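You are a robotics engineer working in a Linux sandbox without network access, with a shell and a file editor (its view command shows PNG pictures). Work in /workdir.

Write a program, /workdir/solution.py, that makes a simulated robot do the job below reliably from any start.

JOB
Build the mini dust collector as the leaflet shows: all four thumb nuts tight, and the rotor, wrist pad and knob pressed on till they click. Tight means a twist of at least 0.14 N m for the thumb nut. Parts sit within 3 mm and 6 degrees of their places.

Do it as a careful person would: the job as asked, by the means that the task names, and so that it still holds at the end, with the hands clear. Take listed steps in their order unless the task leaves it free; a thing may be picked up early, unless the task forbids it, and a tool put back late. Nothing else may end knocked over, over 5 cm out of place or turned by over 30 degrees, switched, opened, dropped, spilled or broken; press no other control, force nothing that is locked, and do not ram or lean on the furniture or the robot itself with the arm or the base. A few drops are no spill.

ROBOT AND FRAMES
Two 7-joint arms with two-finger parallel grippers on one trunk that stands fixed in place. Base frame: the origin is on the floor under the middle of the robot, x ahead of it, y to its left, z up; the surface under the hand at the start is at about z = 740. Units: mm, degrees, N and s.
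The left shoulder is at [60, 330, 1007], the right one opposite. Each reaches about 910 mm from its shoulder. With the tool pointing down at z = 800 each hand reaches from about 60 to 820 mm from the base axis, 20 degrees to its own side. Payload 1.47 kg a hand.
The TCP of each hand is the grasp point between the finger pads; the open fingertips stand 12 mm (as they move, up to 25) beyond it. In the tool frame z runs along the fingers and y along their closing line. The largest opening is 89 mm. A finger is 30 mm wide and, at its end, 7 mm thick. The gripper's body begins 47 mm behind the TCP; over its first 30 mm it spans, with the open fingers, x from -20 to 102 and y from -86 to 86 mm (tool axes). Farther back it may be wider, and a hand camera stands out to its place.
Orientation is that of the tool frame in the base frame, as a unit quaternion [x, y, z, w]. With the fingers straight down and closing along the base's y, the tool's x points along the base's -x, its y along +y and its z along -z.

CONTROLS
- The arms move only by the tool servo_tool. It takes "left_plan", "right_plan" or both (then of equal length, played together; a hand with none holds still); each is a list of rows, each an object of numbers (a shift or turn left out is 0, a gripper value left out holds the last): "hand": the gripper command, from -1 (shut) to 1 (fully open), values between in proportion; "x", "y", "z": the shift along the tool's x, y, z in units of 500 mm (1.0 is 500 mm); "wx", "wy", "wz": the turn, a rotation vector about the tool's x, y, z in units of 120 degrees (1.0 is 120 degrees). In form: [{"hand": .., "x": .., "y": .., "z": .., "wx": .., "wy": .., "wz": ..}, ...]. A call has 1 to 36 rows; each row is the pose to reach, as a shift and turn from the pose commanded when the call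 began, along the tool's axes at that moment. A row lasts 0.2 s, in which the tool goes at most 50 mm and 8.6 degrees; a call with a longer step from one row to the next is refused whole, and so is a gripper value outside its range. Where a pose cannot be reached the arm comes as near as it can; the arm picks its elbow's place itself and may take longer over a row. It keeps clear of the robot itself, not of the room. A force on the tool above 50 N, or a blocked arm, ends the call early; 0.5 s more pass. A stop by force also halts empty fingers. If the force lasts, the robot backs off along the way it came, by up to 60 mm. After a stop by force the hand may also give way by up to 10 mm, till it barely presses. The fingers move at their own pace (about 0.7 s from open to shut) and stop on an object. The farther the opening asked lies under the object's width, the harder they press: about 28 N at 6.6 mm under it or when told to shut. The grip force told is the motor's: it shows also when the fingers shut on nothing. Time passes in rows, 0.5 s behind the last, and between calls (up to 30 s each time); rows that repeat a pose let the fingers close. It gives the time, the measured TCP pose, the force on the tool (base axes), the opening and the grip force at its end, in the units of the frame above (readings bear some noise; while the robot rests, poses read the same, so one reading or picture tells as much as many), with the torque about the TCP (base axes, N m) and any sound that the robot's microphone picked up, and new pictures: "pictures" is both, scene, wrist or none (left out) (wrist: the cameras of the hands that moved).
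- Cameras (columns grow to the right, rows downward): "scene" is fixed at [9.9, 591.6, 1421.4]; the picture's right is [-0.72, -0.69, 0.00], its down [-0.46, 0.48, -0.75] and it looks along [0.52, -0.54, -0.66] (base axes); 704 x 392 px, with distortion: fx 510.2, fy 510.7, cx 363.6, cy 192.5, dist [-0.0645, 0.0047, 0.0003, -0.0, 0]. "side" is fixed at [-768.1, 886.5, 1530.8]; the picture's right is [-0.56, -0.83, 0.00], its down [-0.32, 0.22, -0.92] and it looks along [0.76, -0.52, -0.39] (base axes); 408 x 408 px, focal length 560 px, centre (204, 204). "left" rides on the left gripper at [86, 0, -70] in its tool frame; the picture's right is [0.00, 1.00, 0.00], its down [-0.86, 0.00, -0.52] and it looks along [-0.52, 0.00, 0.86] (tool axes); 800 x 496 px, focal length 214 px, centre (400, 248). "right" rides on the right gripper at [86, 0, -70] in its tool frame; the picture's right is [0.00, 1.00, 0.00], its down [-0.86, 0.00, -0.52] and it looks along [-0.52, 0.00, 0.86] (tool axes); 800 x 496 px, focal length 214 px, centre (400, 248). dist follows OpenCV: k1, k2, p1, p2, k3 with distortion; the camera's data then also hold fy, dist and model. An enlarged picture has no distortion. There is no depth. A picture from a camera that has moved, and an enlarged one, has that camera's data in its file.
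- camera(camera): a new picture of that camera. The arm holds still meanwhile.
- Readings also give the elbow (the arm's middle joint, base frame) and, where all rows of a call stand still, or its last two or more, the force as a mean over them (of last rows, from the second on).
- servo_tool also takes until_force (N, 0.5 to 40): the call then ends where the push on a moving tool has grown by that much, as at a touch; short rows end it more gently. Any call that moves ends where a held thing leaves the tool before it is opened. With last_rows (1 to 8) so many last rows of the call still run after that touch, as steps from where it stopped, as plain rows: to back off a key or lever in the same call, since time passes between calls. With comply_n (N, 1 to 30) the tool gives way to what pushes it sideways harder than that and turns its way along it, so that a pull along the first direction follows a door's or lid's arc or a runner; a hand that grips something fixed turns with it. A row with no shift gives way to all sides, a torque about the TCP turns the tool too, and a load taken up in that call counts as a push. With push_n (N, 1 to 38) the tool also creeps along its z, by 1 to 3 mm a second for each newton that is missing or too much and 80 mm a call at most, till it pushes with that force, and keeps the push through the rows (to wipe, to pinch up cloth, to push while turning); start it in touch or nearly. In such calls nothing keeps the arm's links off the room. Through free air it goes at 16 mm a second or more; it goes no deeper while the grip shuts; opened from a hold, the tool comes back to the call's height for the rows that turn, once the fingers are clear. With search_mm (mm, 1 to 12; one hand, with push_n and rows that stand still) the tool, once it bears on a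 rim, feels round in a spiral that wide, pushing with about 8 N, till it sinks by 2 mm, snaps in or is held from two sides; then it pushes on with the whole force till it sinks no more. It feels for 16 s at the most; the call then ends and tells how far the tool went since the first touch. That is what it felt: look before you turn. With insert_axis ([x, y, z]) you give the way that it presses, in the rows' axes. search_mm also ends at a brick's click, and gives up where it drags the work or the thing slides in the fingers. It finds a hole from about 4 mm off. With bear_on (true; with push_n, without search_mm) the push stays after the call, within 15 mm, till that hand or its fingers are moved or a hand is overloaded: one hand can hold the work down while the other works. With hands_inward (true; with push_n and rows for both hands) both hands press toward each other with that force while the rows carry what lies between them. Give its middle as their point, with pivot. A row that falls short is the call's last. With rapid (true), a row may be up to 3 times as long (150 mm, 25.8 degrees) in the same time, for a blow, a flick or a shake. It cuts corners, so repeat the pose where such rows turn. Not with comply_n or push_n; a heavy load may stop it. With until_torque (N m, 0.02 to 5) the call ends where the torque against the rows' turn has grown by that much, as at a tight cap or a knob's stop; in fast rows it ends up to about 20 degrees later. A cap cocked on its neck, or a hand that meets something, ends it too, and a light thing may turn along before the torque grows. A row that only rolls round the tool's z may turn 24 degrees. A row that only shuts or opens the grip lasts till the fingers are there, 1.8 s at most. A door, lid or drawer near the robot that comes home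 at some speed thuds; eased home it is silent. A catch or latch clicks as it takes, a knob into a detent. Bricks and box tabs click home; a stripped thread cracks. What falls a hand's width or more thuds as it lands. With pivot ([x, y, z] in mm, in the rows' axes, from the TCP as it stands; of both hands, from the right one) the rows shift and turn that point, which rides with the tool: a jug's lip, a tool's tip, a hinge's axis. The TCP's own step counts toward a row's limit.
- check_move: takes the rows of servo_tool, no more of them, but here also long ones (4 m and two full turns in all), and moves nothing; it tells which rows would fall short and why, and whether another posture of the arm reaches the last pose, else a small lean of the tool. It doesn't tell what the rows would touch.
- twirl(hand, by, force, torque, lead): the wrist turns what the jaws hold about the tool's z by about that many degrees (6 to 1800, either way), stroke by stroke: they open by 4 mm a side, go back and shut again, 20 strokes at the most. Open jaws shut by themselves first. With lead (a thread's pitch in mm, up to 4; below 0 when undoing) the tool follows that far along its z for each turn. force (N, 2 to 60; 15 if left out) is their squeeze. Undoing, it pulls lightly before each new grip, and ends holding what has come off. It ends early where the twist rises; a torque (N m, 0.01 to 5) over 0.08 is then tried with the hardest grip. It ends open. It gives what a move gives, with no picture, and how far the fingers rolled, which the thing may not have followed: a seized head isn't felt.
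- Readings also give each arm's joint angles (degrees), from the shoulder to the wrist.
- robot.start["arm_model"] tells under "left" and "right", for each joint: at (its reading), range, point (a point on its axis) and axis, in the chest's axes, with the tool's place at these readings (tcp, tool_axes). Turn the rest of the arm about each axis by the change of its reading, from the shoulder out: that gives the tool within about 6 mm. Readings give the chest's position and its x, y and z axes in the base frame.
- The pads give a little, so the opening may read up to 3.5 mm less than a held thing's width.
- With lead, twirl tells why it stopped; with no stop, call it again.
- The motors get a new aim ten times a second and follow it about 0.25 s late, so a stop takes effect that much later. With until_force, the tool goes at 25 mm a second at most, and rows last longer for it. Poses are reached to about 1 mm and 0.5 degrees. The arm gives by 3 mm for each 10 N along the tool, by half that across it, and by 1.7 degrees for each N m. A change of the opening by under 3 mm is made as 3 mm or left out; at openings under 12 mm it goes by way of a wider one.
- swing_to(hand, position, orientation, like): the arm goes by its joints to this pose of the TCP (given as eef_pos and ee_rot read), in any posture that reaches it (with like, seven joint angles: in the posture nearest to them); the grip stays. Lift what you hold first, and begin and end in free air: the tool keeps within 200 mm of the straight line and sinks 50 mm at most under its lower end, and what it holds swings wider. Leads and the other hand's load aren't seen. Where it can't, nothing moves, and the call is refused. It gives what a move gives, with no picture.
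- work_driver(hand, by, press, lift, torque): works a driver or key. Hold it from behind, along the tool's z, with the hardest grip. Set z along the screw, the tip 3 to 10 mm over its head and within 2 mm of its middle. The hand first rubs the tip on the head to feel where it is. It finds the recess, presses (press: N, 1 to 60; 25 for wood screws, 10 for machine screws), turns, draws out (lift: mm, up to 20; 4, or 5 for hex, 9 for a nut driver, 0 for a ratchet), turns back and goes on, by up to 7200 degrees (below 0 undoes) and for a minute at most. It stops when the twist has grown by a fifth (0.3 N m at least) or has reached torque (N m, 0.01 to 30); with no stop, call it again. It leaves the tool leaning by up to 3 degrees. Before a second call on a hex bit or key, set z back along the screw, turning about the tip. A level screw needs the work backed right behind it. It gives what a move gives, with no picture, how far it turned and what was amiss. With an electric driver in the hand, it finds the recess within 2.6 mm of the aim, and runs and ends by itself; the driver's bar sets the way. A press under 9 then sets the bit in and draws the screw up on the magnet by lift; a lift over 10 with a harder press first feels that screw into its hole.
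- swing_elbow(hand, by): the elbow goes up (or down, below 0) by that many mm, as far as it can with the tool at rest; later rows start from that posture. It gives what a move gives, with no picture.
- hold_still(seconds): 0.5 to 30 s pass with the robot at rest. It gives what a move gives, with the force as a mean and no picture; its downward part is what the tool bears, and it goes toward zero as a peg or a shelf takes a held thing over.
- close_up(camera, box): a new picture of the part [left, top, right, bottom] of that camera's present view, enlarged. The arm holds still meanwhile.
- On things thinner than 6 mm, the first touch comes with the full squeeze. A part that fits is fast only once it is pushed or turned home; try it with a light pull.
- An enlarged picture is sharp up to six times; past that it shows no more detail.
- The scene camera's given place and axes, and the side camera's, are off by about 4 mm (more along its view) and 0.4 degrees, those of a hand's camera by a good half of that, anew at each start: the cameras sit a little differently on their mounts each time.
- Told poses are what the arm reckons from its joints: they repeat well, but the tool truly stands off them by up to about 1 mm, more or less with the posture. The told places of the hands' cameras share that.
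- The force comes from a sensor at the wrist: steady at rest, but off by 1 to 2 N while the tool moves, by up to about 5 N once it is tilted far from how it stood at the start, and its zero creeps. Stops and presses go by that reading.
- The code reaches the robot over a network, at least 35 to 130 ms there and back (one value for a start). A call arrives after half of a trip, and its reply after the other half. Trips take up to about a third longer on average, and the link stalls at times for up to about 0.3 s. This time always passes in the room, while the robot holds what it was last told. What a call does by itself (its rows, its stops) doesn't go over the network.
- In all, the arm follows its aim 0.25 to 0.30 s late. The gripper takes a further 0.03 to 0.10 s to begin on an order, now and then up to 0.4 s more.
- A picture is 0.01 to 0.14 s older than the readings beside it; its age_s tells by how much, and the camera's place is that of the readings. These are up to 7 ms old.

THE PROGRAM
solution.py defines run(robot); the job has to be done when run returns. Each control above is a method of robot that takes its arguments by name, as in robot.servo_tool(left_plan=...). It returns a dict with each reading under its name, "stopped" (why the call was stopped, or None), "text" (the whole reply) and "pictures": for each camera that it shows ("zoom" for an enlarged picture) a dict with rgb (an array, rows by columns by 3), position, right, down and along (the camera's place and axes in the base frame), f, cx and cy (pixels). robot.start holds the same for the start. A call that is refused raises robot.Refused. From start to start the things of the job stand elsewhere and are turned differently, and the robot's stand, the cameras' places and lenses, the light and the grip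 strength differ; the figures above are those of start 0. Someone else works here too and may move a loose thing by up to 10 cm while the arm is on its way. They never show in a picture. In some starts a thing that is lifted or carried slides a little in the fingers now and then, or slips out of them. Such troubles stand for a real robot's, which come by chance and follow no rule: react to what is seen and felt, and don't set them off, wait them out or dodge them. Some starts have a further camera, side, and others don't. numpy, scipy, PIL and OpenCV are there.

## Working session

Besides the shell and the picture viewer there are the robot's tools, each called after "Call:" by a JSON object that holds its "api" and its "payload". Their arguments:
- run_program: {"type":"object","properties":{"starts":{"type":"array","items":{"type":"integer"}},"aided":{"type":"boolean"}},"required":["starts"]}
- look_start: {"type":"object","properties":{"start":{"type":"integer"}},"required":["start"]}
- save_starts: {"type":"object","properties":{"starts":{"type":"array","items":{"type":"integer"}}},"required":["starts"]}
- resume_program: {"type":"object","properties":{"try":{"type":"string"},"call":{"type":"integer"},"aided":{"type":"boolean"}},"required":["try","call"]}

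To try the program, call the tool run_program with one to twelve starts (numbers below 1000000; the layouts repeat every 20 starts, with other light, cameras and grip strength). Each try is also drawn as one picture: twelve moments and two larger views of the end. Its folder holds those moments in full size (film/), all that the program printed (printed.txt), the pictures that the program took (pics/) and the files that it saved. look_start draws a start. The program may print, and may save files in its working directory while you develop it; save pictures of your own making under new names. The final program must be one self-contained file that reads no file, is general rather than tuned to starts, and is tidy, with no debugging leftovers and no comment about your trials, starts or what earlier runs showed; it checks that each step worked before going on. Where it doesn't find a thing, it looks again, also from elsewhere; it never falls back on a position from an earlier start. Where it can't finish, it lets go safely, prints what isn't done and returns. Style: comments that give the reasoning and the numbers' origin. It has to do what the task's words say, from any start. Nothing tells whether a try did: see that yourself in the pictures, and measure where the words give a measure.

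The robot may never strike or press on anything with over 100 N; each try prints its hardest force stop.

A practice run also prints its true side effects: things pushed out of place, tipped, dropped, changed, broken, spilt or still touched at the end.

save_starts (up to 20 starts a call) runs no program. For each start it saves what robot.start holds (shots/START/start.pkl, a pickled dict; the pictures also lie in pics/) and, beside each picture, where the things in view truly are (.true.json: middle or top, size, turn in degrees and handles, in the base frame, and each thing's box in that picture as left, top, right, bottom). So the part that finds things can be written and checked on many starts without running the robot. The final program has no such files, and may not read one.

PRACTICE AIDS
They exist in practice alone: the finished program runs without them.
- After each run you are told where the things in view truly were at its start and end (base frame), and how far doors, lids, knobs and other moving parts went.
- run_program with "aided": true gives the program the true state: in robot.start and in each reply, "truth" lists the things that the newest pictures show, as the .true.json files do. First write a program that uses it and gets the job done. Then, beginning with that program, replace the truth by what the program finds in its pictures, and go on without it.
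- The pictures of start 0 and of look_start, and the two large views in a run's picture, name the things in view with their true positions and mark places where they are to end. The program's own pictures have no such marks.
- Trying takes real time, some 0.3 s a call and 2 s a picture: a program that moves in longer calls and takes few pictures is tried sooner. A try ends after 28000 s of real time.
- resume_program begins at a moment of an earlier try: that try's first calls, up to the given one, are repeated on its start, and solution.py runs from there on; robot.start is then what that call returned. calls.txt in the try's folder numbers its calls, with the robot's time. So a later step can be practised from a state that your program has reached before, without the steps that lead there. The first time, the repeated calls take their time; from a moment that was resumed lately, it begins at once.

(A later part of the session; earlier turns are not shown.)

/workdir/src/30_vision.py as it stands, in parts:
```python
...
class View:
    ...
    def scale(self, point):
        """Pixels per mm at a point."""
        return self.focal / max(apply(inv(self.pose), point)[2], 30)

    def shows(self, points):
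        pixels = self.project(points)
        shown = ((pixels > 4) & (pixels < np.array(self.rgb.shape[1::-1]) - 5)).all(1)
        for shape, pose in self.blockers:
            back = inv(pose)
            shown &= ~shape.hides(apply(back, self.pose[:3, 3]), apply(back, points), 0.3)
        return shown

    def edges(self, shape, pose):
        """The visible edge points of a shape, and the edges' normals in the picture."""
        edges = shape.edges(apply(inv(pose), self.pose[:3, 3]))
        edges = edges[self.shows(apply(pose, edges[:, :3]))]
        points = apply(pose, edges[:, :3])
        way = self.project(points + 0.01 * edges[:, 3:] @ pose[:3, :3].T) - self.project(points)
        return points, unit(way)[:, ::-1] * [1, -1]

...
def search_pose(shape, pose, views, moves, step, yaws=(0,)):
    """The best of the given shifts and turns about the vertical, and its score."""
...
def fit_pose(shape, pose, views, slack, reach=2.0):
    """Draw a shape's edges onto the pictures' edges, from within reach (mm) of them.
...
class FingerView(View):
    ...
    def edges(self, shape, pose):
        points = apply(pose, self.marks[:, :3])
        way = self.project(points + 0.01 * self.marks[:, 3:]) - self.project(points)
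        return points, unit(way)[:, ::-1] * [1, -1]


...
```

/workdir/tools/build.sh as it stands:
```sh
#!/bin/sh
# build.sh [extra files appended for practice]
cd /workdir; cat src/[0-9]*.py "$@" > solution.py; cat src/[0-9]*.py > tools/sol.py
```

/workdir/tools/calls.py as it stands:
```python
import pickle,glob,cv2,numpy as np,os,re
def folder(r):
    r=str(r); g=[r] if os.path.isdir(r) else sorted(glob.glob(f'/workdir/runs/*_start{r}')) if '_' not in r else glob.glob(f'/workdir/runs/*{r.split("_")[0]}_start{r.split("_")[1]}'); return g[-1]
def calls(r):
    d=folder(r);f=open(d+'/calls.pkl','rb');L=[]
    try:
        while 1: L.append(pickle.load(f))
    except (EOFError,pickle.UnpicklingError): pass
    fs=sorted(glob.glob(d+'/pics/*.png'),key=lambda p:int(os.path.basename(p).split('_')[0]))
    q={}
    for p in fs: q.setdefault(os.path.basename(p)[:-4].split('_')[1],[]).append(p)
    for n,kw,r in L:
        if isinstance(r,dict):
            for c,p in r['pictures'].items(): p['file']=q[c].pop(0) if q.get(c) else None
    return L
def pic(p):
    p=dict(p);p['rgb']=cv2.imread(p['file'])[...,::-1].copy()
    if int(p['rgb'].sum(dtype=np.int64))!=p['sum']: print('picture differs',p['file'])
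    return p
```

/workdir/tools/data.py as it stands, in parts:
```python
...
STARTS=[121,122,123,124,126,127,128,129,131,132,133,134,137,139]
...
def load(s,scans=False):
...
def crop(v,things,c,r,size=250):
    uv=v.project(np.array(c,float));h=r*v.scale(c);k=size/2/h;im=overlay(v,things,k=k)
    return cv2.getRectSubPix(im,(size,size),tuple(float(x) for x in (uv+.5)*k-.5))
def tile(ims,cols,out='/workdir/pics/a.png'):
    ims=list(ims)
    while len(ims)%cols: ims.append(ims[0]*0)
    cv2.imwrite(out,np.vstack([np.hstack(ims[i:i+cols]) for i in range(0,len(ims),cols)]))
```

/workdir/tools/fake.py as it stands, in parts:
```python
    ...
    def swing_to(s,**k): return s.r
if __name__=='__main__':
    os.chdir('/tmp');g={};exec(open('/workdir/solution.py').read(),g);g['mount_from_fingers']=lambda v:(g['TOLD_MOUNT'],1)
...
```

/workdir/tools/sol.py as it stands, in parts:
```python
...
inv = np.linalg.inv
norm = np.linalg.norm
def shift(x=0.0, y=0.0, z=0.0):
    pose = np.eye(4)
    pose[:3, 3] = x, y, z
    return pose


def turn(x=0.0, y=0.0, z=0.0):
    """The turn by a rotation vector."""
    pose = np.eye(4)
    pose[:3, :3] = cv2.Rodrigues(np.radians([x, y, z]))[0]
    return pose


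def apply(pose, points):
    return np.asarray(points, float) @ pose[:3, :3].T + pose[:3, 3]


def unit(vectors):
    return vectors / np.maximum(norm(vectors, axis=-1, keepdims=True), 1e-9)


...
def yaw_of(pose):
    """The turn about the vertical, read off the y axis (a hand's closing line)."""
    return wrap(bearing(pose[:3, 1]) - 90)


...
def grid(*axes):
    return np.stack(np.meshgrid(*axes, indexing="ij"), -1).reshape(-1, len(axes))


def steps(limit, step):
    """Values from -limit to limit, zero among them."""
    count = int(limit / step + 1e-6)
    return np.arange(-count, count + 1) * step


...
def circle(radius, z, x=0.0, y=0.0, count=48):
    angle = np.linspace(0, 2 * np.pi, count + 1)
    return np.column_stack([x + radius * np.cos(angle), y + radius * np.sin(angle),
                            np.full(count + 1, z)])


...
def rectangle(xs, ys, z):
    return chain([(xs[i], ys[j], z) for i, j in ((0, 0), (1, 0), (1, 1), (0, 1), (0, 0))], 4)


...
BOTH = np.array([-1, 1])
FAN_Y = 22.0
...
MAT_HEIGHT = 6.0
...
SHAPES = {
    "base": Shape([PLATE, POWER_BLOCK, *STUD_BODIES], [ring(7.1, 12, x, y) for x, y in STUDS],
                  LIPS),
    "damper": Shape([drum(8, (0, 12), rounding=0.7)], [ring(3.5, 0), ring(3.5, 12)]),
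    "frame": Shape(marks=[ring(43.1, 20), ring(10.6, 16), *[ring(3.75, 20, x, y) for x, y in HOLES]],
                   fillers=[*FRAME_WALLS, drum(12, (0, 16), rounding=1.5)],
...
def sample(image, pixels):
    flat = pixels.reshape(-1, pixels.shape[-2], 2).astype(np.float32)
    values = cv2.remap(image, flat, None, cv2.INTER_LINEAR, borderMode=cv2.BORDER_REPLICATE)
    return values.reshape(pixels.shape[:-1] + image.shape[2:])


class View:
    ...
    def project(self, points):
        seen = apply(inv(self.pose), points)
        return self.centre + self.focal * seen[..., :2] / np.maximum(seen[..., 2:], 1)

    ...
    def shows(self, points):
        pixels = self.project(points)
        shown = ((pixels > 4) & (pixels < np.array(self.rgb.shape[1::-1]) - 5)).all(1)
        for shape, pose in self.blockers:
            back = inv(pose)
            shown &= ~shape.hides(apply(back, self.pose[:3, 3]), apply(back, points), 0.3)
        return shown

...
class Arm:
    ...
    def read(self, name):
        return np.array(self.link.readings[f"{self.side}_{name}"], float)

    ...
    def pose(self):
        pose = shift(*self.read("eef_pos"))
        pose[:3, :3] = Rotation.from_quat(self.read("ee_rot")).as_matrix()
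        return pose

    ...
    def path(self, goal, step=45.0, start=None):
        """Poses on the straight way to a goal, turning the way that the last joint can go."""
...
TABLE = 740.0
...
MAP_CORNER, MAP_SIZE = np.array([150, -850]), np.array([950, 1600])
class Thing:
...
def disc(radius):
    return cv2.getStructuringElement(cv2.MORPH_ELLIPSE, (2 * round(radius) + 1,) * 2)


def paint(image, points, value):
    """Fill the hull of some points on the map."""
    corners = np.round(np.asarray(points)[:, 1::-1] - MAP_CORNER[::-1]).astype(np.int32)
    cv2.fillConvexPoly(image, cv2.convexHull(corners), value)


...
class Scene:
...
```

View /workdir/pics/a.png

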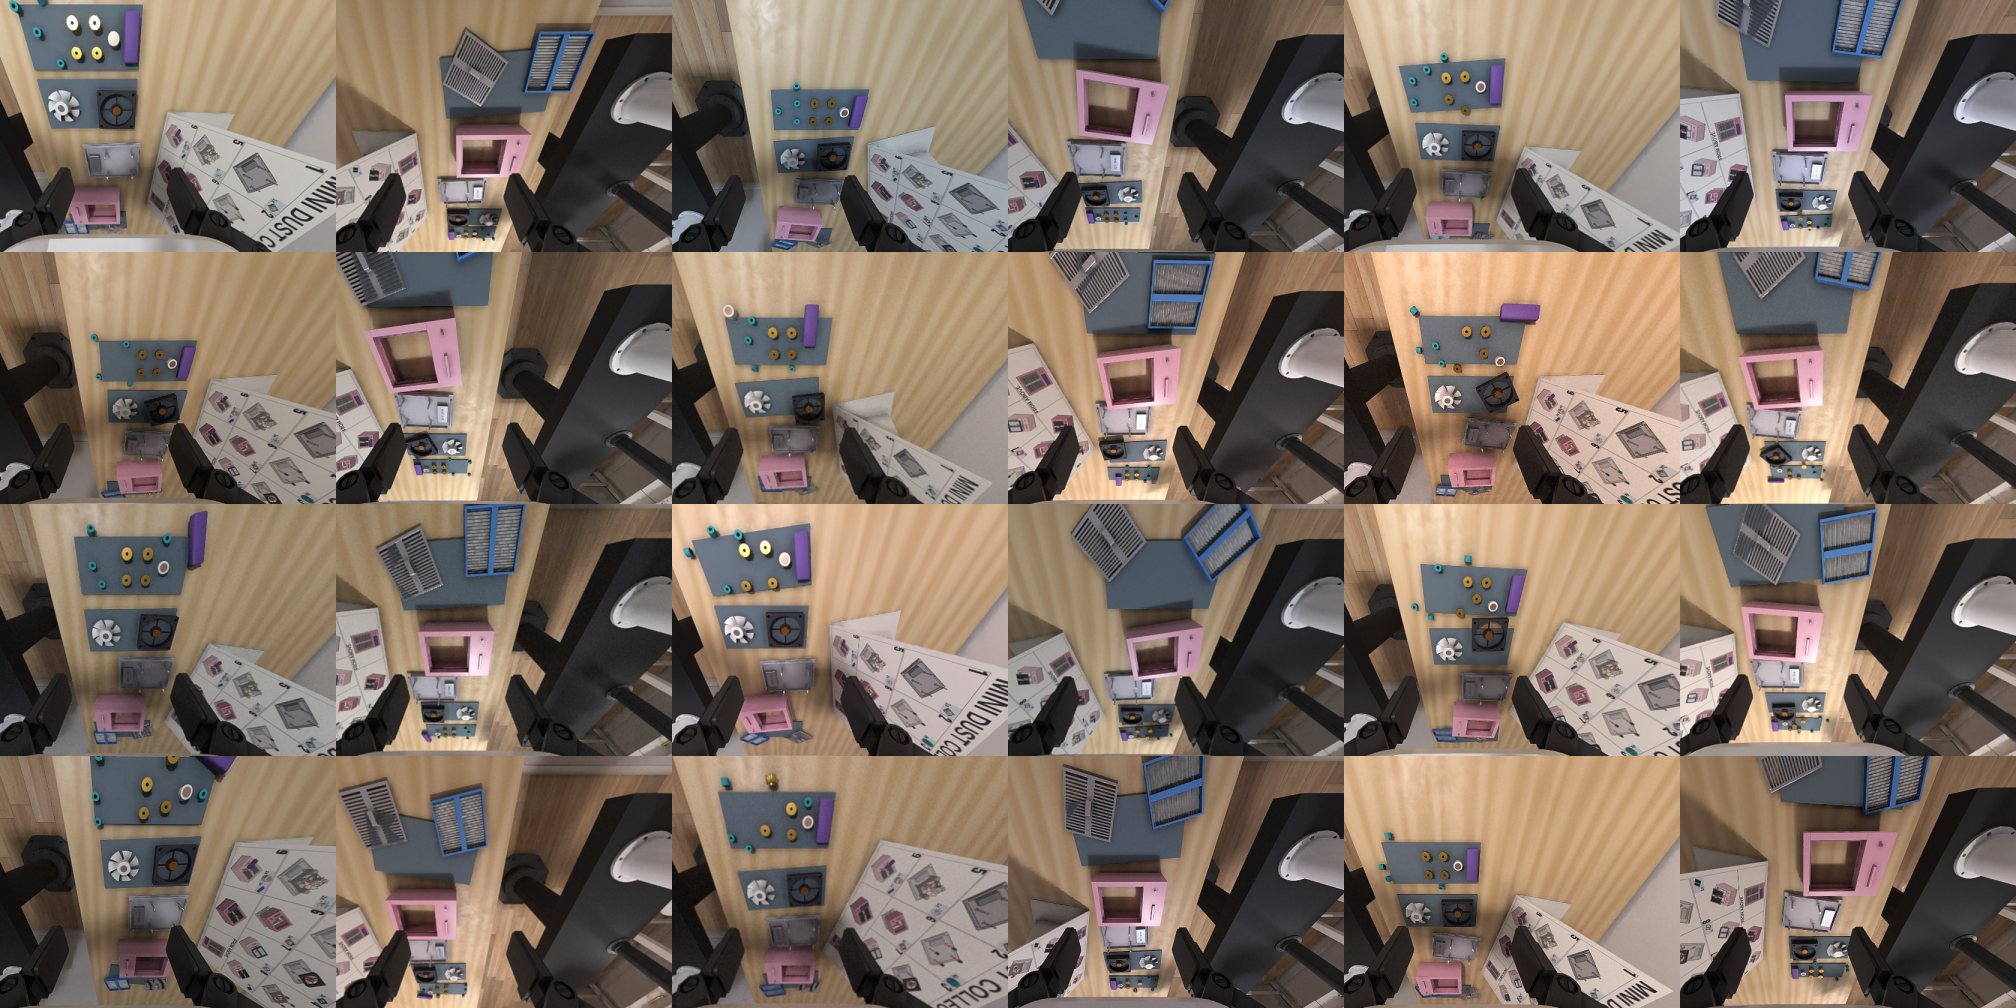

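```bash
cd /workdir && cat > /tmp/a.py <<'E'
import sys;sys.path.insert(0,'/workdir/tools')
from data import *
def feat(rgb):
    l=np.log(np.float32(rgb)+12);return np.stack([l[...,0]-l[...,1],l[...,2]-l[...,1],l.mean(-1)],-1)
R=lambda r,z:circle(r,z,count=12)[1:]
PTS={'base':grid(steps(60,15),steps(80,15),[8]),'cover':np.vstack([grid(steps(60,20),[-80,-50],[71]),grid([-63,63],steps(80,20),[71])]),'frame':np.vstack([R(46,20),R(50,20)[1::3]]),'motor':R(6,16),'grille':grid(steps(50,7),steps(50,7),[3]),'filter':np.vstack([grid([0],steps(50,10),[13])]),'pleat':grid([-30,30],steps(45,5),[8]),'rotor':np.vstack([R(12,28),R(25,12),R(33,12)]),'knob':R(10,16),'dot':R(4,16),'nut':R(7,16),'damper':R(5.5,12),'pad':grid(steps(30,10),[-8,8],[17])}
D={k:[] for k in list(PTS)+['mat','wood','leaflet']}
for s in STARTS:
    S,T=load(s);o=[]
    for v in S:
        F=feat(cv2.GaussianBlur(v.rgb,(0,0),.7));P=grid(np.arange(400,760,15),np.arange(-700,560,15),[740]);P=P[v.shows(P)]
        P=P[norm(P[:,:2]-v.pose[:2,3],axis=1)<400]
        f=sample(F,v.project(P)[None])[0];w=f[(f[:,0]>0)&(f[:,1]<-.12)];ref=np.median(w,0);o.append(ref);D['wood'].append(w-ref)
        m=f-ref;D['mat'].append(m[(m[:,0]<-.25)&(m[:,0]>-.5)&(m[:,1]>.25)&(m[:,1]<.55)])
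        for k,p in PTS.items():
            kk={'motor':'frame','pleat':'filter','dot':'knob'}.get(k,k)
            for t in T:
                if t['kind']==kk and not t['tilt']:
                    Q=apply(shift(*t['centre'][:2],t['foot_top_z'][0])@turn(z=t['yaw']),p);Q=Q[v.shows(Q)]
                    if len(Q) and norm(Q[0,:2]-v.pose[:2,3])<330: D[k].append(sample(F,v.project(Q)[None])[0]-ref)
        b=[t for t in T if t['kind']=='base'][0]['centre'];Q=grid(b[0]+np.arange(230,300,10),b[1]+steps(120,10),[740]);Q=Q[v.shows(Q)]
        if len(Q): D['leaflet'].append(sample(F,v.project(Q)[None])[0]-ref)
    if s<127: print(s,np.array(o).T.ravel())
for k,d in D.items():
    d=np.vstack(d);print(f'{k:8s}',len(d),*[np.percentile(d[:,i],[3,16,50,84,97]) for i in range(3)])
E
python3 /tmp/a.py
```

```text
121 [ 0.13  0.13  0.14  0.15  0.16  0.15 -0.21 -0.21 -0.22 -0.24 -0.23 -0.21  5.22  5.04  4.91  4.96  4.98  5.03]
122 [ 0.07  0.07  0.08  0.13  0.12  0.12 -0.15 -0.16 -0.16 -0.18 -0.16 -0.15  5.09  5.07  4.86  4.79  5.    5.03]
123 [ 0.08  0.08  0.09  0.15  0.15  0.15 -0.2  -0.2  -0.21 -0.21 -0.2  -0.21  5.18  5.02  4.85  4.85  4.85  4.97]
124 [ 0.12  0.13  0.14  0.11  0.11  0.11 -0.19 -0.19 -0.2  -0.16 -0.15 -0.15  5.22  5.12  4.95  4.95  5.07  5.16]
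126 [ 0.16  0.16  0.17  0.14  0.13  0.12 -0.23 -0.23 -0.24 -0.22 -0.18 -0.18  5.09  5.    4.84  4.83  5.12  5.08]
base     4048 [-0.15 -0.13 -0.12 -0.1  -0.08] [0.23 0.25 0.27 0.28 0.29] [-0.74 -0.47 -0.03  0.16  0.26]
cover    1115 [-0.03  0.09  0.14  0.15  0.16] [0.27 0.3  0.32 0.34 0.35] [-0.25 -0.03  0.17  0.29  0.47]
frame    569 [-0.16 -0.15 -0.12 -0.1  -0.06] [0.2  0.25 0.29 0.3  0.32] [-1.42 -1.16 -0.84 -0.63 -0.41]
motor    437 [0.16 0.21 0.26 0.27 0.28] [-0.5  -0.46 -0.43 -0.37 -0.27] [-0.98 -0.91 -0.6  -0.31  0.17]
grille   3812 [-0.19 -0.16 -0.13 -0.1  -0.06] [0.16 0.22 0.25 0.27 0.29] [-0.95 -0.68 -0.34 -0.08  0.36]
filter   150 [-0.59 -0.58 -0.55 -0.49 -0.46] [0.56 0.57 0.59 0.61 0.62] [-0.26 -0.22 -0.16 -0.08 -0.05]
pleat    522 [-0.16 -0.15 -0.14 -0.13 -0.12] [0.21 0.22 0.23 0.24 0.25] [-0.92 -0.47 -0.24 -0.1   0.06]
rotor    1427 [-0.22 -0.16 -0.14 -0.13 -0.11] [0.18 0.21 0.22 0.24 0.29] [-1.12 -0.32  0.24  0.45  0.55]
knob     259 [-0.18 -0.14 -0.12 -0.08 -0.05] [0.16 0.18 0.21 0.23 0.24] [-0.44 -0.33  0.22  0.39  0.47]
dot      280 [-0.08  0.04  0.08  0.09  0.1 ] [0.04 0.05 0.06 0.09 0.14] [-0.69 -0.64 -0.47 -0.09  0.44]
nut      1300 [-0.18  0.04  0.07  0.08  0.1 ] [-0.52 -0.49 -0.43 -0.31  0.1 ] [-0.89 -0.81 -0.64 -0.17  0.53]
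damper   935 [-1.   -0.92 -0.84 -0.67 -0.41] [0.18 0.24 0.27 0.28 0.29] [-1.01 -0.55 -0.31 -0.16 -0.09]
pad      274 [0.08 0.1  0.12 0.14 0.15] [0.7  0.72 0.76 0.8  0.81] [-1.02 -0.79 -0.39 -0.26 -0.16]
mat      4867 [-0.37 -0.27 -0.26 -0.25 -0.25] [0.28 0.29 0.31 0.32 0.47] [-0.85 -0.5  -0.36 -0.25 -0.17]
wood     35603 [-0.04 -0.02  0.    0.03  0.09] [-0.06 -0.03  0.    0.03  0.07] [-0.88 -0.35  0.    0.13  0.24]
leaflet  10345 [-0.14 -0.12 -0.11 -0.01  0.16] [0.15 0.17 0.19 0.23 0.32] [-0.87 -0.36  0.14  0.29  0.37]
```

```bash
cd /workdir && cat > src/55_find.py <<'E'


# ---------------------------------------------------------------- finding things

# A tint is log(red / green) and log(blue / green), zero for grey. The table's wood, whose
# tint is known, tells each picture's colour cast and exposure.
WOOD_TINT = np.array([0.14, -0.235])
# Measured for each colour: its tint, the tint's scatter, and its log brightness beside the wood.
COLOURS = {
    "paper": ((0.025, -0.04), 0.04, (-0.4, 1)), "lilac": ((0.015, 0.05), 0.03, (-0.6, 1)),
    "white": ((0, 0), 0.07, (0.1, 2)), "grey": ((0, 0.025), 0.045, (-1.1, 1)),
    "black": ((0.015, 0.07), 0.07, (-3, -0.65)), "mat": ((-0.14, 0.1), 0.045, (-1.5, 0.2)),
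    "pink": ((0.29, 0.1), 0.06, (-1, 1)), "blue": ((-0.45, 0.38), 0.1, (-1, 1)),
    "teal": ((-0.8, 0.05), 0.13, (-2, 1)), "purple": ((0.28, 0.58), 0.1, (-2, 1)),
    "gold": ((0.22, -0.78), 0.09, (-2, 1)), "orange": ((0.44, -0.76), 0.1, (-2, 1)),
}


def band(xs, ys, z):
    return grid(np.arange(xs[0], xs[1] + 1, 2), np.arange(ys[0], ys[1] + 1, 2), [z])


def spot(radius, z):
    return np.vstack([circle(r, z) for r in np.linspace(radius / 3, radius, 4)])


# How things look from above: the turns that differ, then patches that have a colour and
# patches beside the thing that lack it. The leaflet faces the robot.
LOOKS = {
    "leaflet": (range(-135, -44, 3), [("paper", band(204 * BOTH, (6, 50), 0))],
                [("paper", band(204 * BOTH, (-24, -4), 0)), ("paper", band((214, 240), (0, 16), 0)),
                 ("paper", band((-240, -214), (0, 16), 0))]),
    "cover": (range(0, 360, 6), [("pink", band(66 * BOTH, (-88, -40), 71)),
                                 ("pink", rectangle(63 * BOTH, FAN_Y + 63 * BOTH, 71))], []),
    "frame": (range(0, 90, 6), [("orange", spot(7, 16)),
                                ("black", rectangle(46 * BOTH, 46 * BOTH, 20))], []),
    "filter": (range(0, 180, 5), [("blue", band(4 * BOTH, 54 * BOTH, 13)),
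                                  ("blue", rectangle(54 * BOTH, 54 * BOTH, 13))], []),
    "pad": (range(0, 180, 6), [("purple", band(40 * BOTH, 14 * BOTH, 12))],
            [("purple", rectangle(48 * BOTH, 21 * BOTH, 12))]),
    "base": (range(0, 180, 5), [("lilac", band(68 * BOTH, 90 * BOTH, 8))],
             [("lilac", rectangle(77 * BOTH, 100 * BOTH, 8))]),
    "grille": (range(0, 90, 6), [("grey", band(54 * BOTH, 54 * BOTH, 3))],
               [("grey", rectangle(62 * BOTH, 62 * BOTH, 3))]),
    "rotor": ([0], [("white", spot(36, 14)), ("white", spot(14, 28))], [("white", circle(48, 14))]),
    "nut": ([0], [("gold", spot(9, 9))], [("gold", circle(20, 9))]),
    "damper": ([0], [("teal", spot(7, 6))], [("teal", circle(15, 6))]),
    "knob": ([0], [("white", circle(9.5, 14))], [("white", circle(20, 14))]),
}
# The turn after which a part looks the same; 0 for the round ones.
SYMMETRY = {"leaflet": 360, "cover": 360, "frame": 90, "filter": 180, "pad": 180, "base": 360,
            "grille": 180, "rotor": 0, "nut": 0, "damper": 0, "knob": 0}
SMALL = ("damper", "nut", "knob")


class Survey:
    """Wide pictures from several places, laid over each other on a map with cells of 2 mm."""

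    def __init__(self, views):
        self.views = views
        self.tints = [self.tints_of(view) for view in views]

    @staticmethod
    def tints_of(view):
        logs = np.log(cv2.GaussianBlur(np.float32(view.rgb), (0, 0), 0.7) + 4)
        tints = logs @ np.float32([[1, -1, 0], [0, -1, 1], [1 / 3] * 3]).T
        table = grid(np.arange(430, 760, 10), view.pose[1, 3] + steps(380, 10), [TABLE])
        seen = sample(tints, view.project(table))[0][view.shows(table)]
        wood = seen[(seen[:, 0] > 0) & (seen[:, 1] < -0.12)]
        if len(wood) < 20:
            return tints - np.float32([0, 0, np.median(tints[..., 2])])
        return tints - np.float32(np.median(wood, axis=0) - [*WOOD_TINT, 0])

    def likeness(self, colour, height, known):
        """How much the pictures agree that each cell, at a height, has a colour."""
        tint, scatter, (dark, light) = COLOURS[colour]
        tint = np.float32(tint)
        total = weights = 0
        for view, tints in zip(self.views, self.tints):
            # Gleam and blur make a colour paler.
            strength = np.clip(tints[..., :2] @ tint / max(tint @ tint, 1e-6), 0.65, 1.3)
            off = ((tints[..., :2] - strength[..., None] * tint) ** 2).sum(2) / scatter ** 2
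            off += ((tints[..., 2] - np.clip(tints[..., 2], dark, light)) / 0.3) ** 2
            like = np.exp(-off) * view.uncovered([(thing.shape, thing.pose) for thing in known])
            weight = view.mapped(view.uncovered(view.blockers[:1]), height) * view.nearness
            total, weights = total + weight * view.mapped(like, height), weights + weight
        return total / (weights + 0.1)

    def guesses(self, kind, known, floor, count):
        """The likeliest poses of a kind of thing that stands on a floor, with their merits."""
        yaws, having, lacking = LOOKS[kind]
        # Many things have grey on them; a strong colour is found only on its kind and the leaflet.
        if norm(COLOURS[having[0][0]][0]) > 0.1:
            known = [thing for thing in known if thing.kind in (kind, "leaflet")]
        layers = {(colour, points[0, 2]) for colour, points in having + lacking}
        maps = {(colour, z): self.likeness(colour, floor + z, known) for colour, z in layers}

        def share(colour, points, yaw):
            cells = np.round(apply(turn(z=yaw), points[:, :3])[:, :2] / 2).astype(int)
            half = np.abs(cells).max()
            kernel = np.zeros((2 * half + 1,) * 2, np.float32)
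            np.add.at(kernel, tuple((cells + half).T), 1 / len(cells))
            return cv2.filter2D(maps[colour, points[0, 2]], -1, kernel, borderType=cv2.BORDER_CONSTANT)

        merits, best_yaws = 0, 0
        for yaw in yaws:
            merit = np.prod([share(*patch, yaw) for patch in having]
                            + [1 - share(*patch, yaw) for patch in lacking], axis=0)
            merits, best_yaws = np.maximum(merit, merits), np.where(merit > merits, yaw, best_yaws)
        found = []
        for _ in range(count):
            cell = np.unravel_index(merits.argmax(), merits.shape)
            place = MAP_CORNER + 2 * np.array(cell)
            found.append((float(merits[cell]), shift(*place, floor) @ turn(z=best_yaws[cell])))
            cv2.circle(merits, (int(cell[1]), int(cell[0])), 15 if kind in SMALL else 40, 0, -1)
        return [(merit, pose) for merit, pose in found if merit > 0.04]

    def views_of(self, shape, pose, known):
        """The three pictures that show most of a thing."""
        middle = apply(pose, shape.middle)
        for view in self.views:
            view.mind(known, middle, shape.radius)
        return sorted(self.views, key=lambda v: -len(v.edges(shape, pose)[0]) * v.scale(middle))[:3]

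    def find(self, kind, known, count=1, floors=(TABLE + MAT_HEIGHT / 2,)):
        """Things of a kind beside the known ones, the likeliest first."""
        shape, found = SHAPES[kind], []
        guesses = [guess for floor in floors for guess in self.guesses(kind, known, floor, count + 2)]
        guesses.sort(key=lambda guess: -guess[0])
        # The colour patches of the base and the grille leave their turn partly open.
        doubt = {"base": (0, 180), "grille": (0, 90)}.get(kind, (0,))
        yaws = np.add.outer(doubt, steps(6, 3)).ravel() if SYMMETRY[kind] else (0,)
        reach = 4 if kind in SMALL else 12
        for rank, (merit, pose) in enumerate(guesses[:count + 3]):
            if rank >= count and merit < 0.4 * guesses[count - 1][0]:
                break
            views = self.views_of(shape, pose, known)
            moves = grid(steps(reach, 2), steps(reach, 2), steps(3, 3))
            score, pose = search_pose(shape, pose, views, moves, 3, yaws)
            if kind not in SMALL:
                pose, _ = fit_pose(shape, pose, views, [5, 5, 2, 1, 1, 3], 5)
            found.append((merit * score, Thing(kind, pose)))
        things = []
        for merit, thing in sorted(found, key=lambda entry: -entry[0]):
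            thing.merit = merit
            if all(norm(thing.middle - other.middle) > 10 for other in things):
                things.append(thing)
        return things

    def mats(self):
        """Where the mats lie. They are rectangles, so their hidden corners can be filled in."""
        shown = np.uint8(self.likeness("mat", TABLE + MAT_HEIGHT, []) > 0.5)
        count, labels = cv2.connectedComponents(cv2.morphologyEx(shown, cv2.MORPH_OPEN, disc(2)))
        mats = np.zeros(MAP_SIZE, np.uint8)
        for label in range(1, count):
            cells = np.argwhere(labels == label)
            if len(cells) > 300:
                paint(mats, cv2.boxPoints(cv2.minAreaRect(np.float32(MAP_CORNER + 2 * cells))), 1)
        return mats > 0
E
python3 - <<'E'
p='/workdir/src/30_vision.py';s=open(p).read()
s=s.replace('''    def shows(self, points):''','''    def mind(self, things, point, radius):
        """Note which of the things may hide something within a radius of a point."""
        sight = unit(point - self.pose[:3, 3])
        self.blockers[1:] = [(thing.shape, thing.pose) for thing in things
                             if norm(np.cross(thing.middle - point, sight))
                             < radius + norm(thing.shape.size) / 2]

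    def uncovered(self, placed_shapes):
        """1 for the pixels that none of the shapes cover, else 0."""
        mask = np.ones(self.rgb.shape[:2], np.float32)
        for shape, pose in placed_shapes:
            for body in (*shape.solids, *shape.outlined):
                pixels = np.clip(self.project(apply(pose, body.points)), -9999, 9999)
                cv2.fillConvexPoly(mask, cv2.convexHull(np.int32(pixels.round())), 0)
        return cv2.erode(mask, np.ones((7, 7)))

    def mapped(self, image, height):
        """An image as it falls on a level plane, in every second cell of the map."""
        lens = np.array([[self.focal, 0, self.centre[0]], [0, self.focal, self.centre[1]], [0, 0, 1]])
        plane = np.array([[0, 2, MAP_CORNER[0]], [2, 0, MAP_CORNER[1]], [0, 0, height], [0, 0, 1]])
        return cv2.warpPerspective(np.float32(image), lens @ inv(self.pose)[:3] @ plane,
                                   tuple(MAP_SIZE[::-1] // 2), flags=cv2.INTER_LINEAR | cv2.WARP_INVERSE_MAP)

    @cached_property
    def nearness(self):
        """A weight for these cells: 1 straight under the camera, less where it looks aslant."""
        x, y = (MAP_CORNER[i] + np.arange(0, MAP_SIZE[i], 2) - self.pose[i, 3] for i in (0, 1))
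        return np.float32(1 + np.add.outer(x * x, y * y) / (self.pose[2, 3] - TABLE) ** 2) ** -1.5

    def shows(self, points):''')
open(p,'w').write(s)
E
sh tools/build.sh; cat > tools/t2.py <<'E'
from data import *
def scene_of(S,log=None):
    sv=Survey(S);sc=Scene()
    for k in LOOKS:
        n=4 if k in('nut','damper') else 1;f=sv.find(k,sc.things,n);sc.things+=f[:n]
        if log is not None: log[k]=f
    sc.mats=sv.mats();return sc
if __name__=='__main__':
  ims=[]
  for s in map(int,sys.argv[1:]) if sys.argv[1:] else STARTS:
    S,T=load(s);t0=time.time();log={};sc=scene_of(S,log);o=[]
    for k,f in log.items():
        n=4 if k in('nut','damper') else 1;ts=[t for t in T if t['kind']==k]
        e=max([min([norm(x.middle-t['centre']) for x in f[:n]]+[999]) for t in ts]+[0])
        y=abs((yaw_of(f[0].pose)-ts[0]['yaw']+SYMMETRY[k]/2)%SYMMETRY[k]-SYMMETRY[k]/2) if ts and f and SYMMETRY[k] else 0
        o.append(f"{k[:3]} {f[n-1].merit*100 if len(f)>=n else 0:.0f}/{f[n].merit*100 if len(f)>n else 0:.0f} e{e:.0f}"+(f' Y{y:.0f}' if y>2 else ''))
    print(s,f'{time.time()-t0:.0f}s','|'.join(o))
    pickle.dump(([(t.kind,t.pose) for t in sc.things],np.packbits(sc.mats)),open(f'/workdir/pics/scene{s}.pkl','wb'))
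    W=[v.mapped(v.uncovered(v.blockers[:1]),746)*v.nearness**4 for v in S];im=np.uint8(sum(w[...,None]*v.mapped(v.rgb[...,::-1],746) for w,v in zip(W,S))/(sum(W)+1e-9)[...,None]).copy()
    cv2.drawContours(im,cv2.findContours(np.uint8(sc.mats[::2,::2]),0,2)[0],-1,(0,255,255))
    for t in sc.things: cv2.polylines(im,[cv2.convexHull(np.int32((apply(t.pose,t.shape.corners)[:,1::-1]-MAP_CORNER[::-1])/2+.5))],True,(0,0,255))
    ims.append(cv2.resize(im[470:40:-1,700:50:-1],None,fx=.62,fy=.62,interpolation=cv2.INTER_AREA))
  tile(ims,4)
E
cd tools && python3 t2.py 2>&1 | tail -20
```

```text
Traceback (most recent call last):
  File "/workdir/tools/t2.py", line 11, in <module>
    S,T=load(s);t0=time.time();log={};sc=scene_of(S,log);o=[]
                                         ~~~~~~~~^^^^^^^
  File "/workdir/tools/t2.py", line 3, in scene_of
    sv=Survey(S);sc=Scene()
  File "/workdir/tools/sol.py", line 779, in __init__
    self.tints = [self.tints_of(view) for view in views]
                  ~~~~~~~~~~~~~^^^^^^
  File "/workdir/tools/sol.py", line 786, in tints_of
    seen = sample(tints, view.project(table))[0][view.shows(table)]
           ~~~~~~~~~~~~~~~~~~~~~~~~~~~~~~~~~~~~~^^^^^^^^^^^^^^^^^^^
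IndexError: boolean index did not match indexed array along axis 0; size of axis is 3 but size of corresponding boolean axis is 2541
```

View /workdir/pics/a.png

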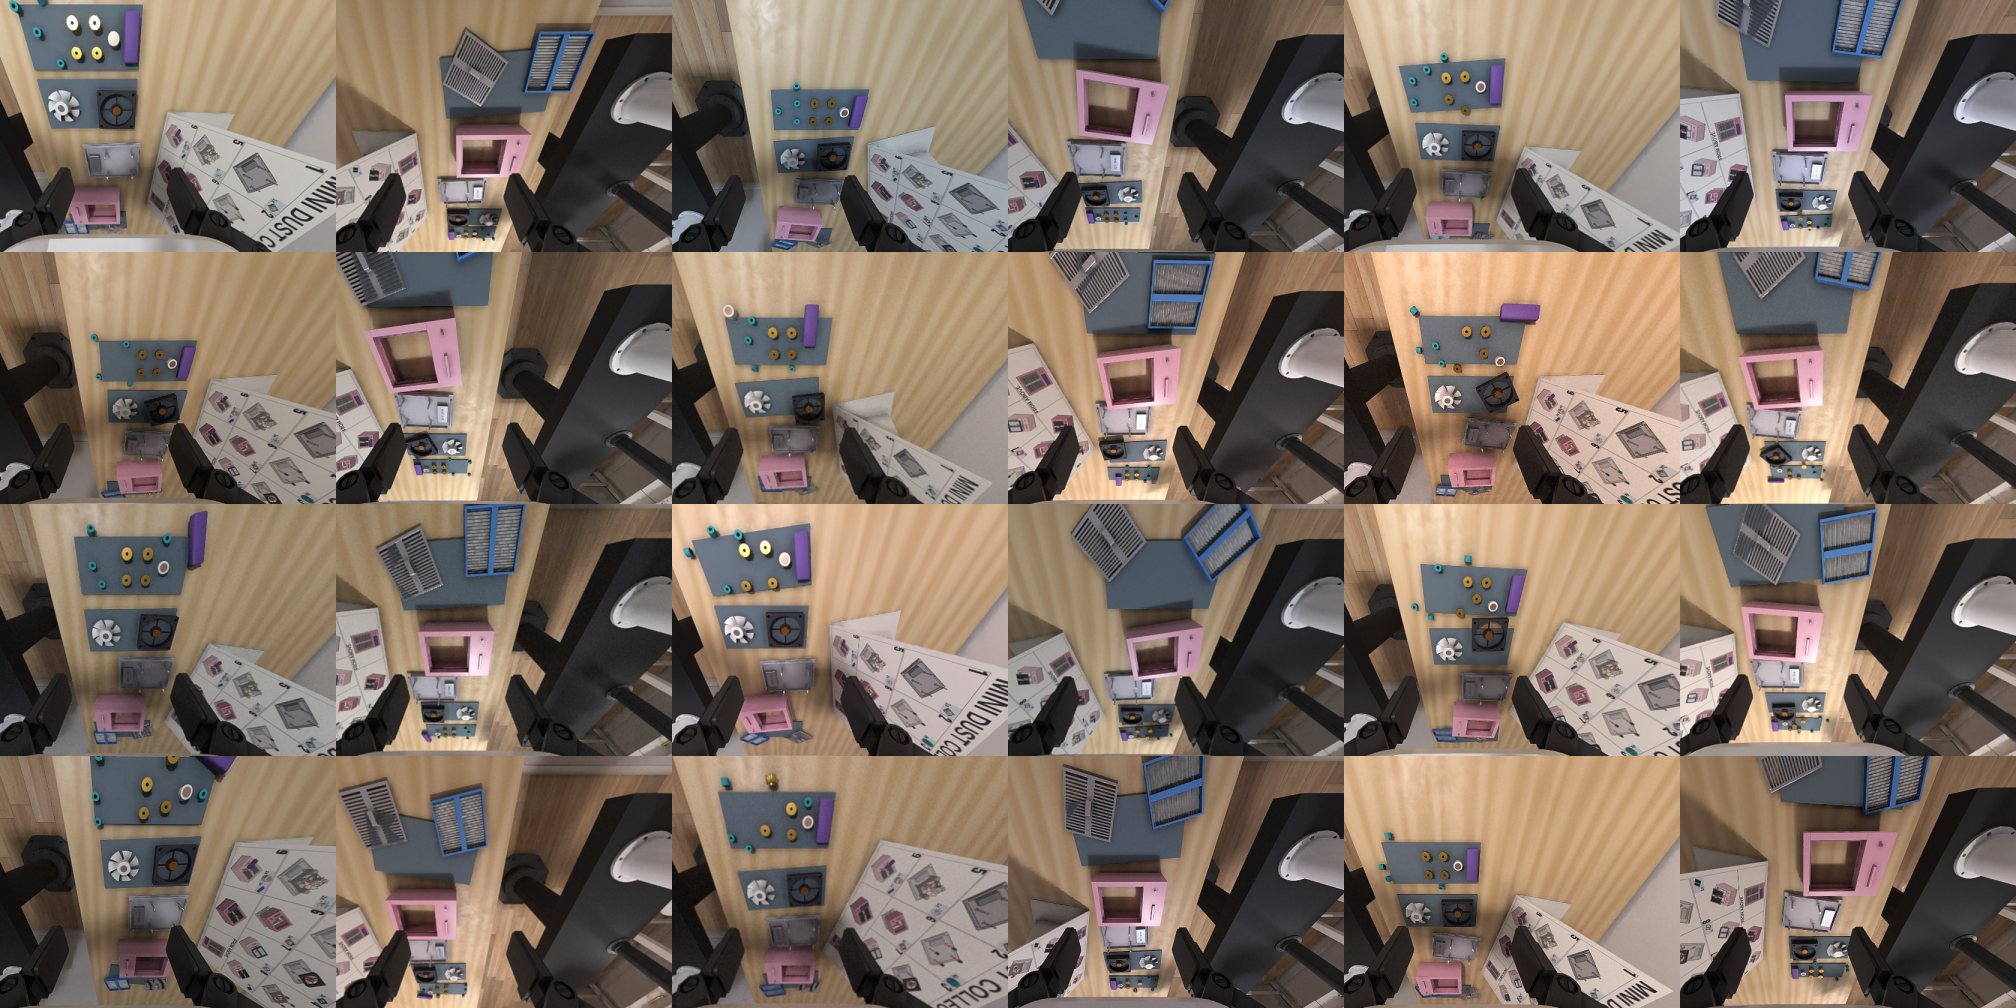

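```bash
cd /workdir && sed -i 's/view.project(table))\[0\]\[view.shows(table)\]/view.project(table))[view.shows(table)]/' src/55_find.py && sh tools/build.sh && cd tools && python3 t2.py 2>&1 | tail -20
```

```text
121 13s lea 30/21 e0|cov 48/0 e1|fra 30/0 e1|fil 42/0 e1|pad 65/0 e2|bas 30/9 e2|gri 36/11 e1|rot 19/5 e1|nut 26/0 e1|dam 31/0 e2|kno 42/10 e1
122 14s lea 30/20 e0|cov 43/0 e1|fra 35/0 e2|fil 38/0 e3|pad 56/0 e2|bas 25/8 e3|gri 29/10 e2|rot 17/3 e1|nut 46/0 e2|dam 36/0 e4|kno 27/9 e1
123 14s lea 35/23 e0|cov 23/0 e1|fra 34/0 e1|fil 46/0 e2|pad 47/0 e3|bas 24/9 e2|gri 18/9 e1|rot 27/7 e2|nut 45/0 e1|dam 38/0 e3|kno 14/11 e300
124 14s lea 35/21 e0|cov 48/0 e2|fra 38/0 e1|fil 40/0 e2|pad 60/0 e2|bas 29/9 e2|gri 28/10 e2|rot 20/4 e2|nut 39/0 e1|dam 39/0 e2|kno 25/5 e0
126 14s lea 27/18 e0|cov 43/0 e1|fra 34/0 e1|fil 37/0 e3|pad 55/0 e9|bas 18/7 e3|gri 18/10 e1|rot 17/3 e1|nut 46/0 e2|dam 43/0 e4|kno 29/10 e1
127 14s lea 33/20 e0|cov 39/0 e1|fra 29/0 e1|fil 38/0 e2|pad 58/0 e1|bas 26/8 e2|gri 29/12 e1|rot 19/7 e3|nut 46/0 e2|dam 44/0 e4|kno 27/6 e2
128 14s lea 30/21 e0|cov 42/0 e0|fra 34/0 e1|fil 30/0 e1|pad 54/0 e2|bas 20/7 e3|gri 27/10 e1|rot 19/7 e2|nut 35/0 e2|dam 38/0 e2|kno 11/7 e930
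129 12s lea 36/21 e0|cov 36/0 e0|fra 27/0 e3|fil 32/0 e4|pad 55/0 e4|bas 21/7 e3|gri 27/11 e1|rot 22/8 e2|nut 48/0 e3|dam 35/0 e4|kno 34/12 e3
131 13s lea 30/20 e0|cov 42/0 e1|fra 34/0 e1|fil 38/0 e1|pad 61/0 e1|bas 25/8 e2|gri 36/11 e1|rot 19/5 e2|nut 27/0 e2|dam 35/0 e3|kno 40/10 e1
132 14s lea 36/23 e0|cov 48/0 e1|fra 39/0 e1|fil 37/0 e3|pad 59/0 e2|bas 21/8 e3|gri 28/12 e1|rot 23/8 e2|nut 40/0 e1|dam 42/0 e2|kno 28/12 e0
133 14s lea 32/21 e0|cov 46/0 e1|fra 31/0 e1|fil 32/0 e1|pad 52/0 e1|bas 18/6 e3|gri 23/6 e2|rot 15/5 e2|nut 39/0 e2|dam 40/0 e1|kno 35/11 e1
134 14s lea 32/19 e0|cov 34/0 e2|fra 29/0 e2|fil 40/0 e2|pad 59/0 e2|bas 19/7 e2|gri 26/11 e1|rot 18/7 e2|nut 34/0 e7|dam 39/0 e3|kno 34/10 e3
137 14s lea 39/28 e0|cov 26/0 e1|fra 27/0 e2|fil 41/0 e2|pad 43/0 e7 Y9|bas 24/9 e4|gri 28/6 e1|rot 30/4 e2|nut 42/0 e1|dam 37/0 e2|kno 17/17 e5
139 14s lea 31/20 e0|cov 35/0 e1|fra 35/0 e1|fil 31/0 e2|pad 60/0 e2|bas 28/9 e2|gri 26/13 e1|rot 16/5 e2|nut 33/0 e2|dam 38/0 e3|kno 34/13 e1
```

View /workdir/pics/a.png

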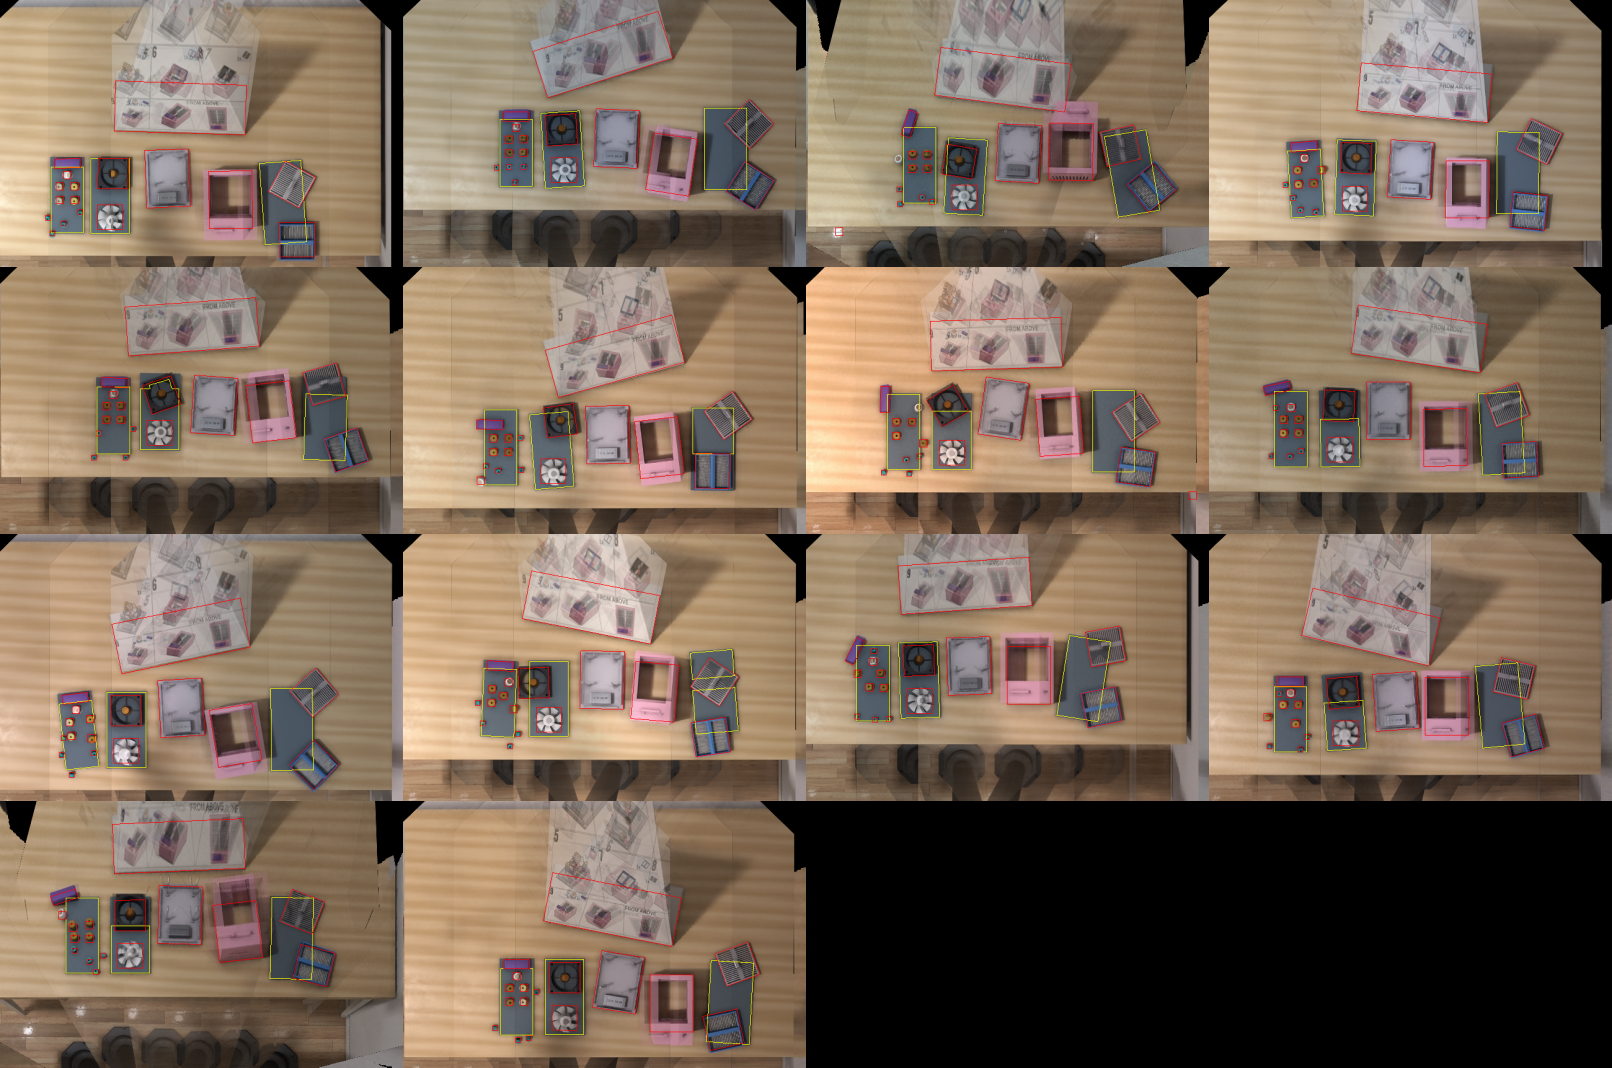

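```bash
cd /workdir && cat > /tmp/a.py <<'E'
import sys;sys.path.insert(0,'/workdir/tools')
from data import *
ims=[]
for s in (123,128,137,124):
    S,T=load(s);t=[t for t in T if t['kind']=='knob'][0];sv=Survey(S)
    ims+=[crop(v,[],t['centre'],30,200) for v in (S[0],S[1],S[2],S[5],*t['views']())]
    for v,ti in list(zip(S,sv.tints))[:3]:
        P=circle(10,t['centre'][2]+8,*t['centre'][:2],12);print(s,np.median(sample(ti,v.project(P)),0),np.median(sample(v.rgb,v.project(P)),0))
tile(ims,6)
E
python3 /tmp/a.py 2>&1 | tail -12
```

```text
Traceback (most recent call last):
  File "/tmp/a.py", line 6, in <module>
    ims+=[crop(v,[],t['centre'],30,200) for v in (S[0],S[1],S[2],S[5],*t['views']())]
                                                                       ~^^^^^^^^^
KeyError: 'views'
```

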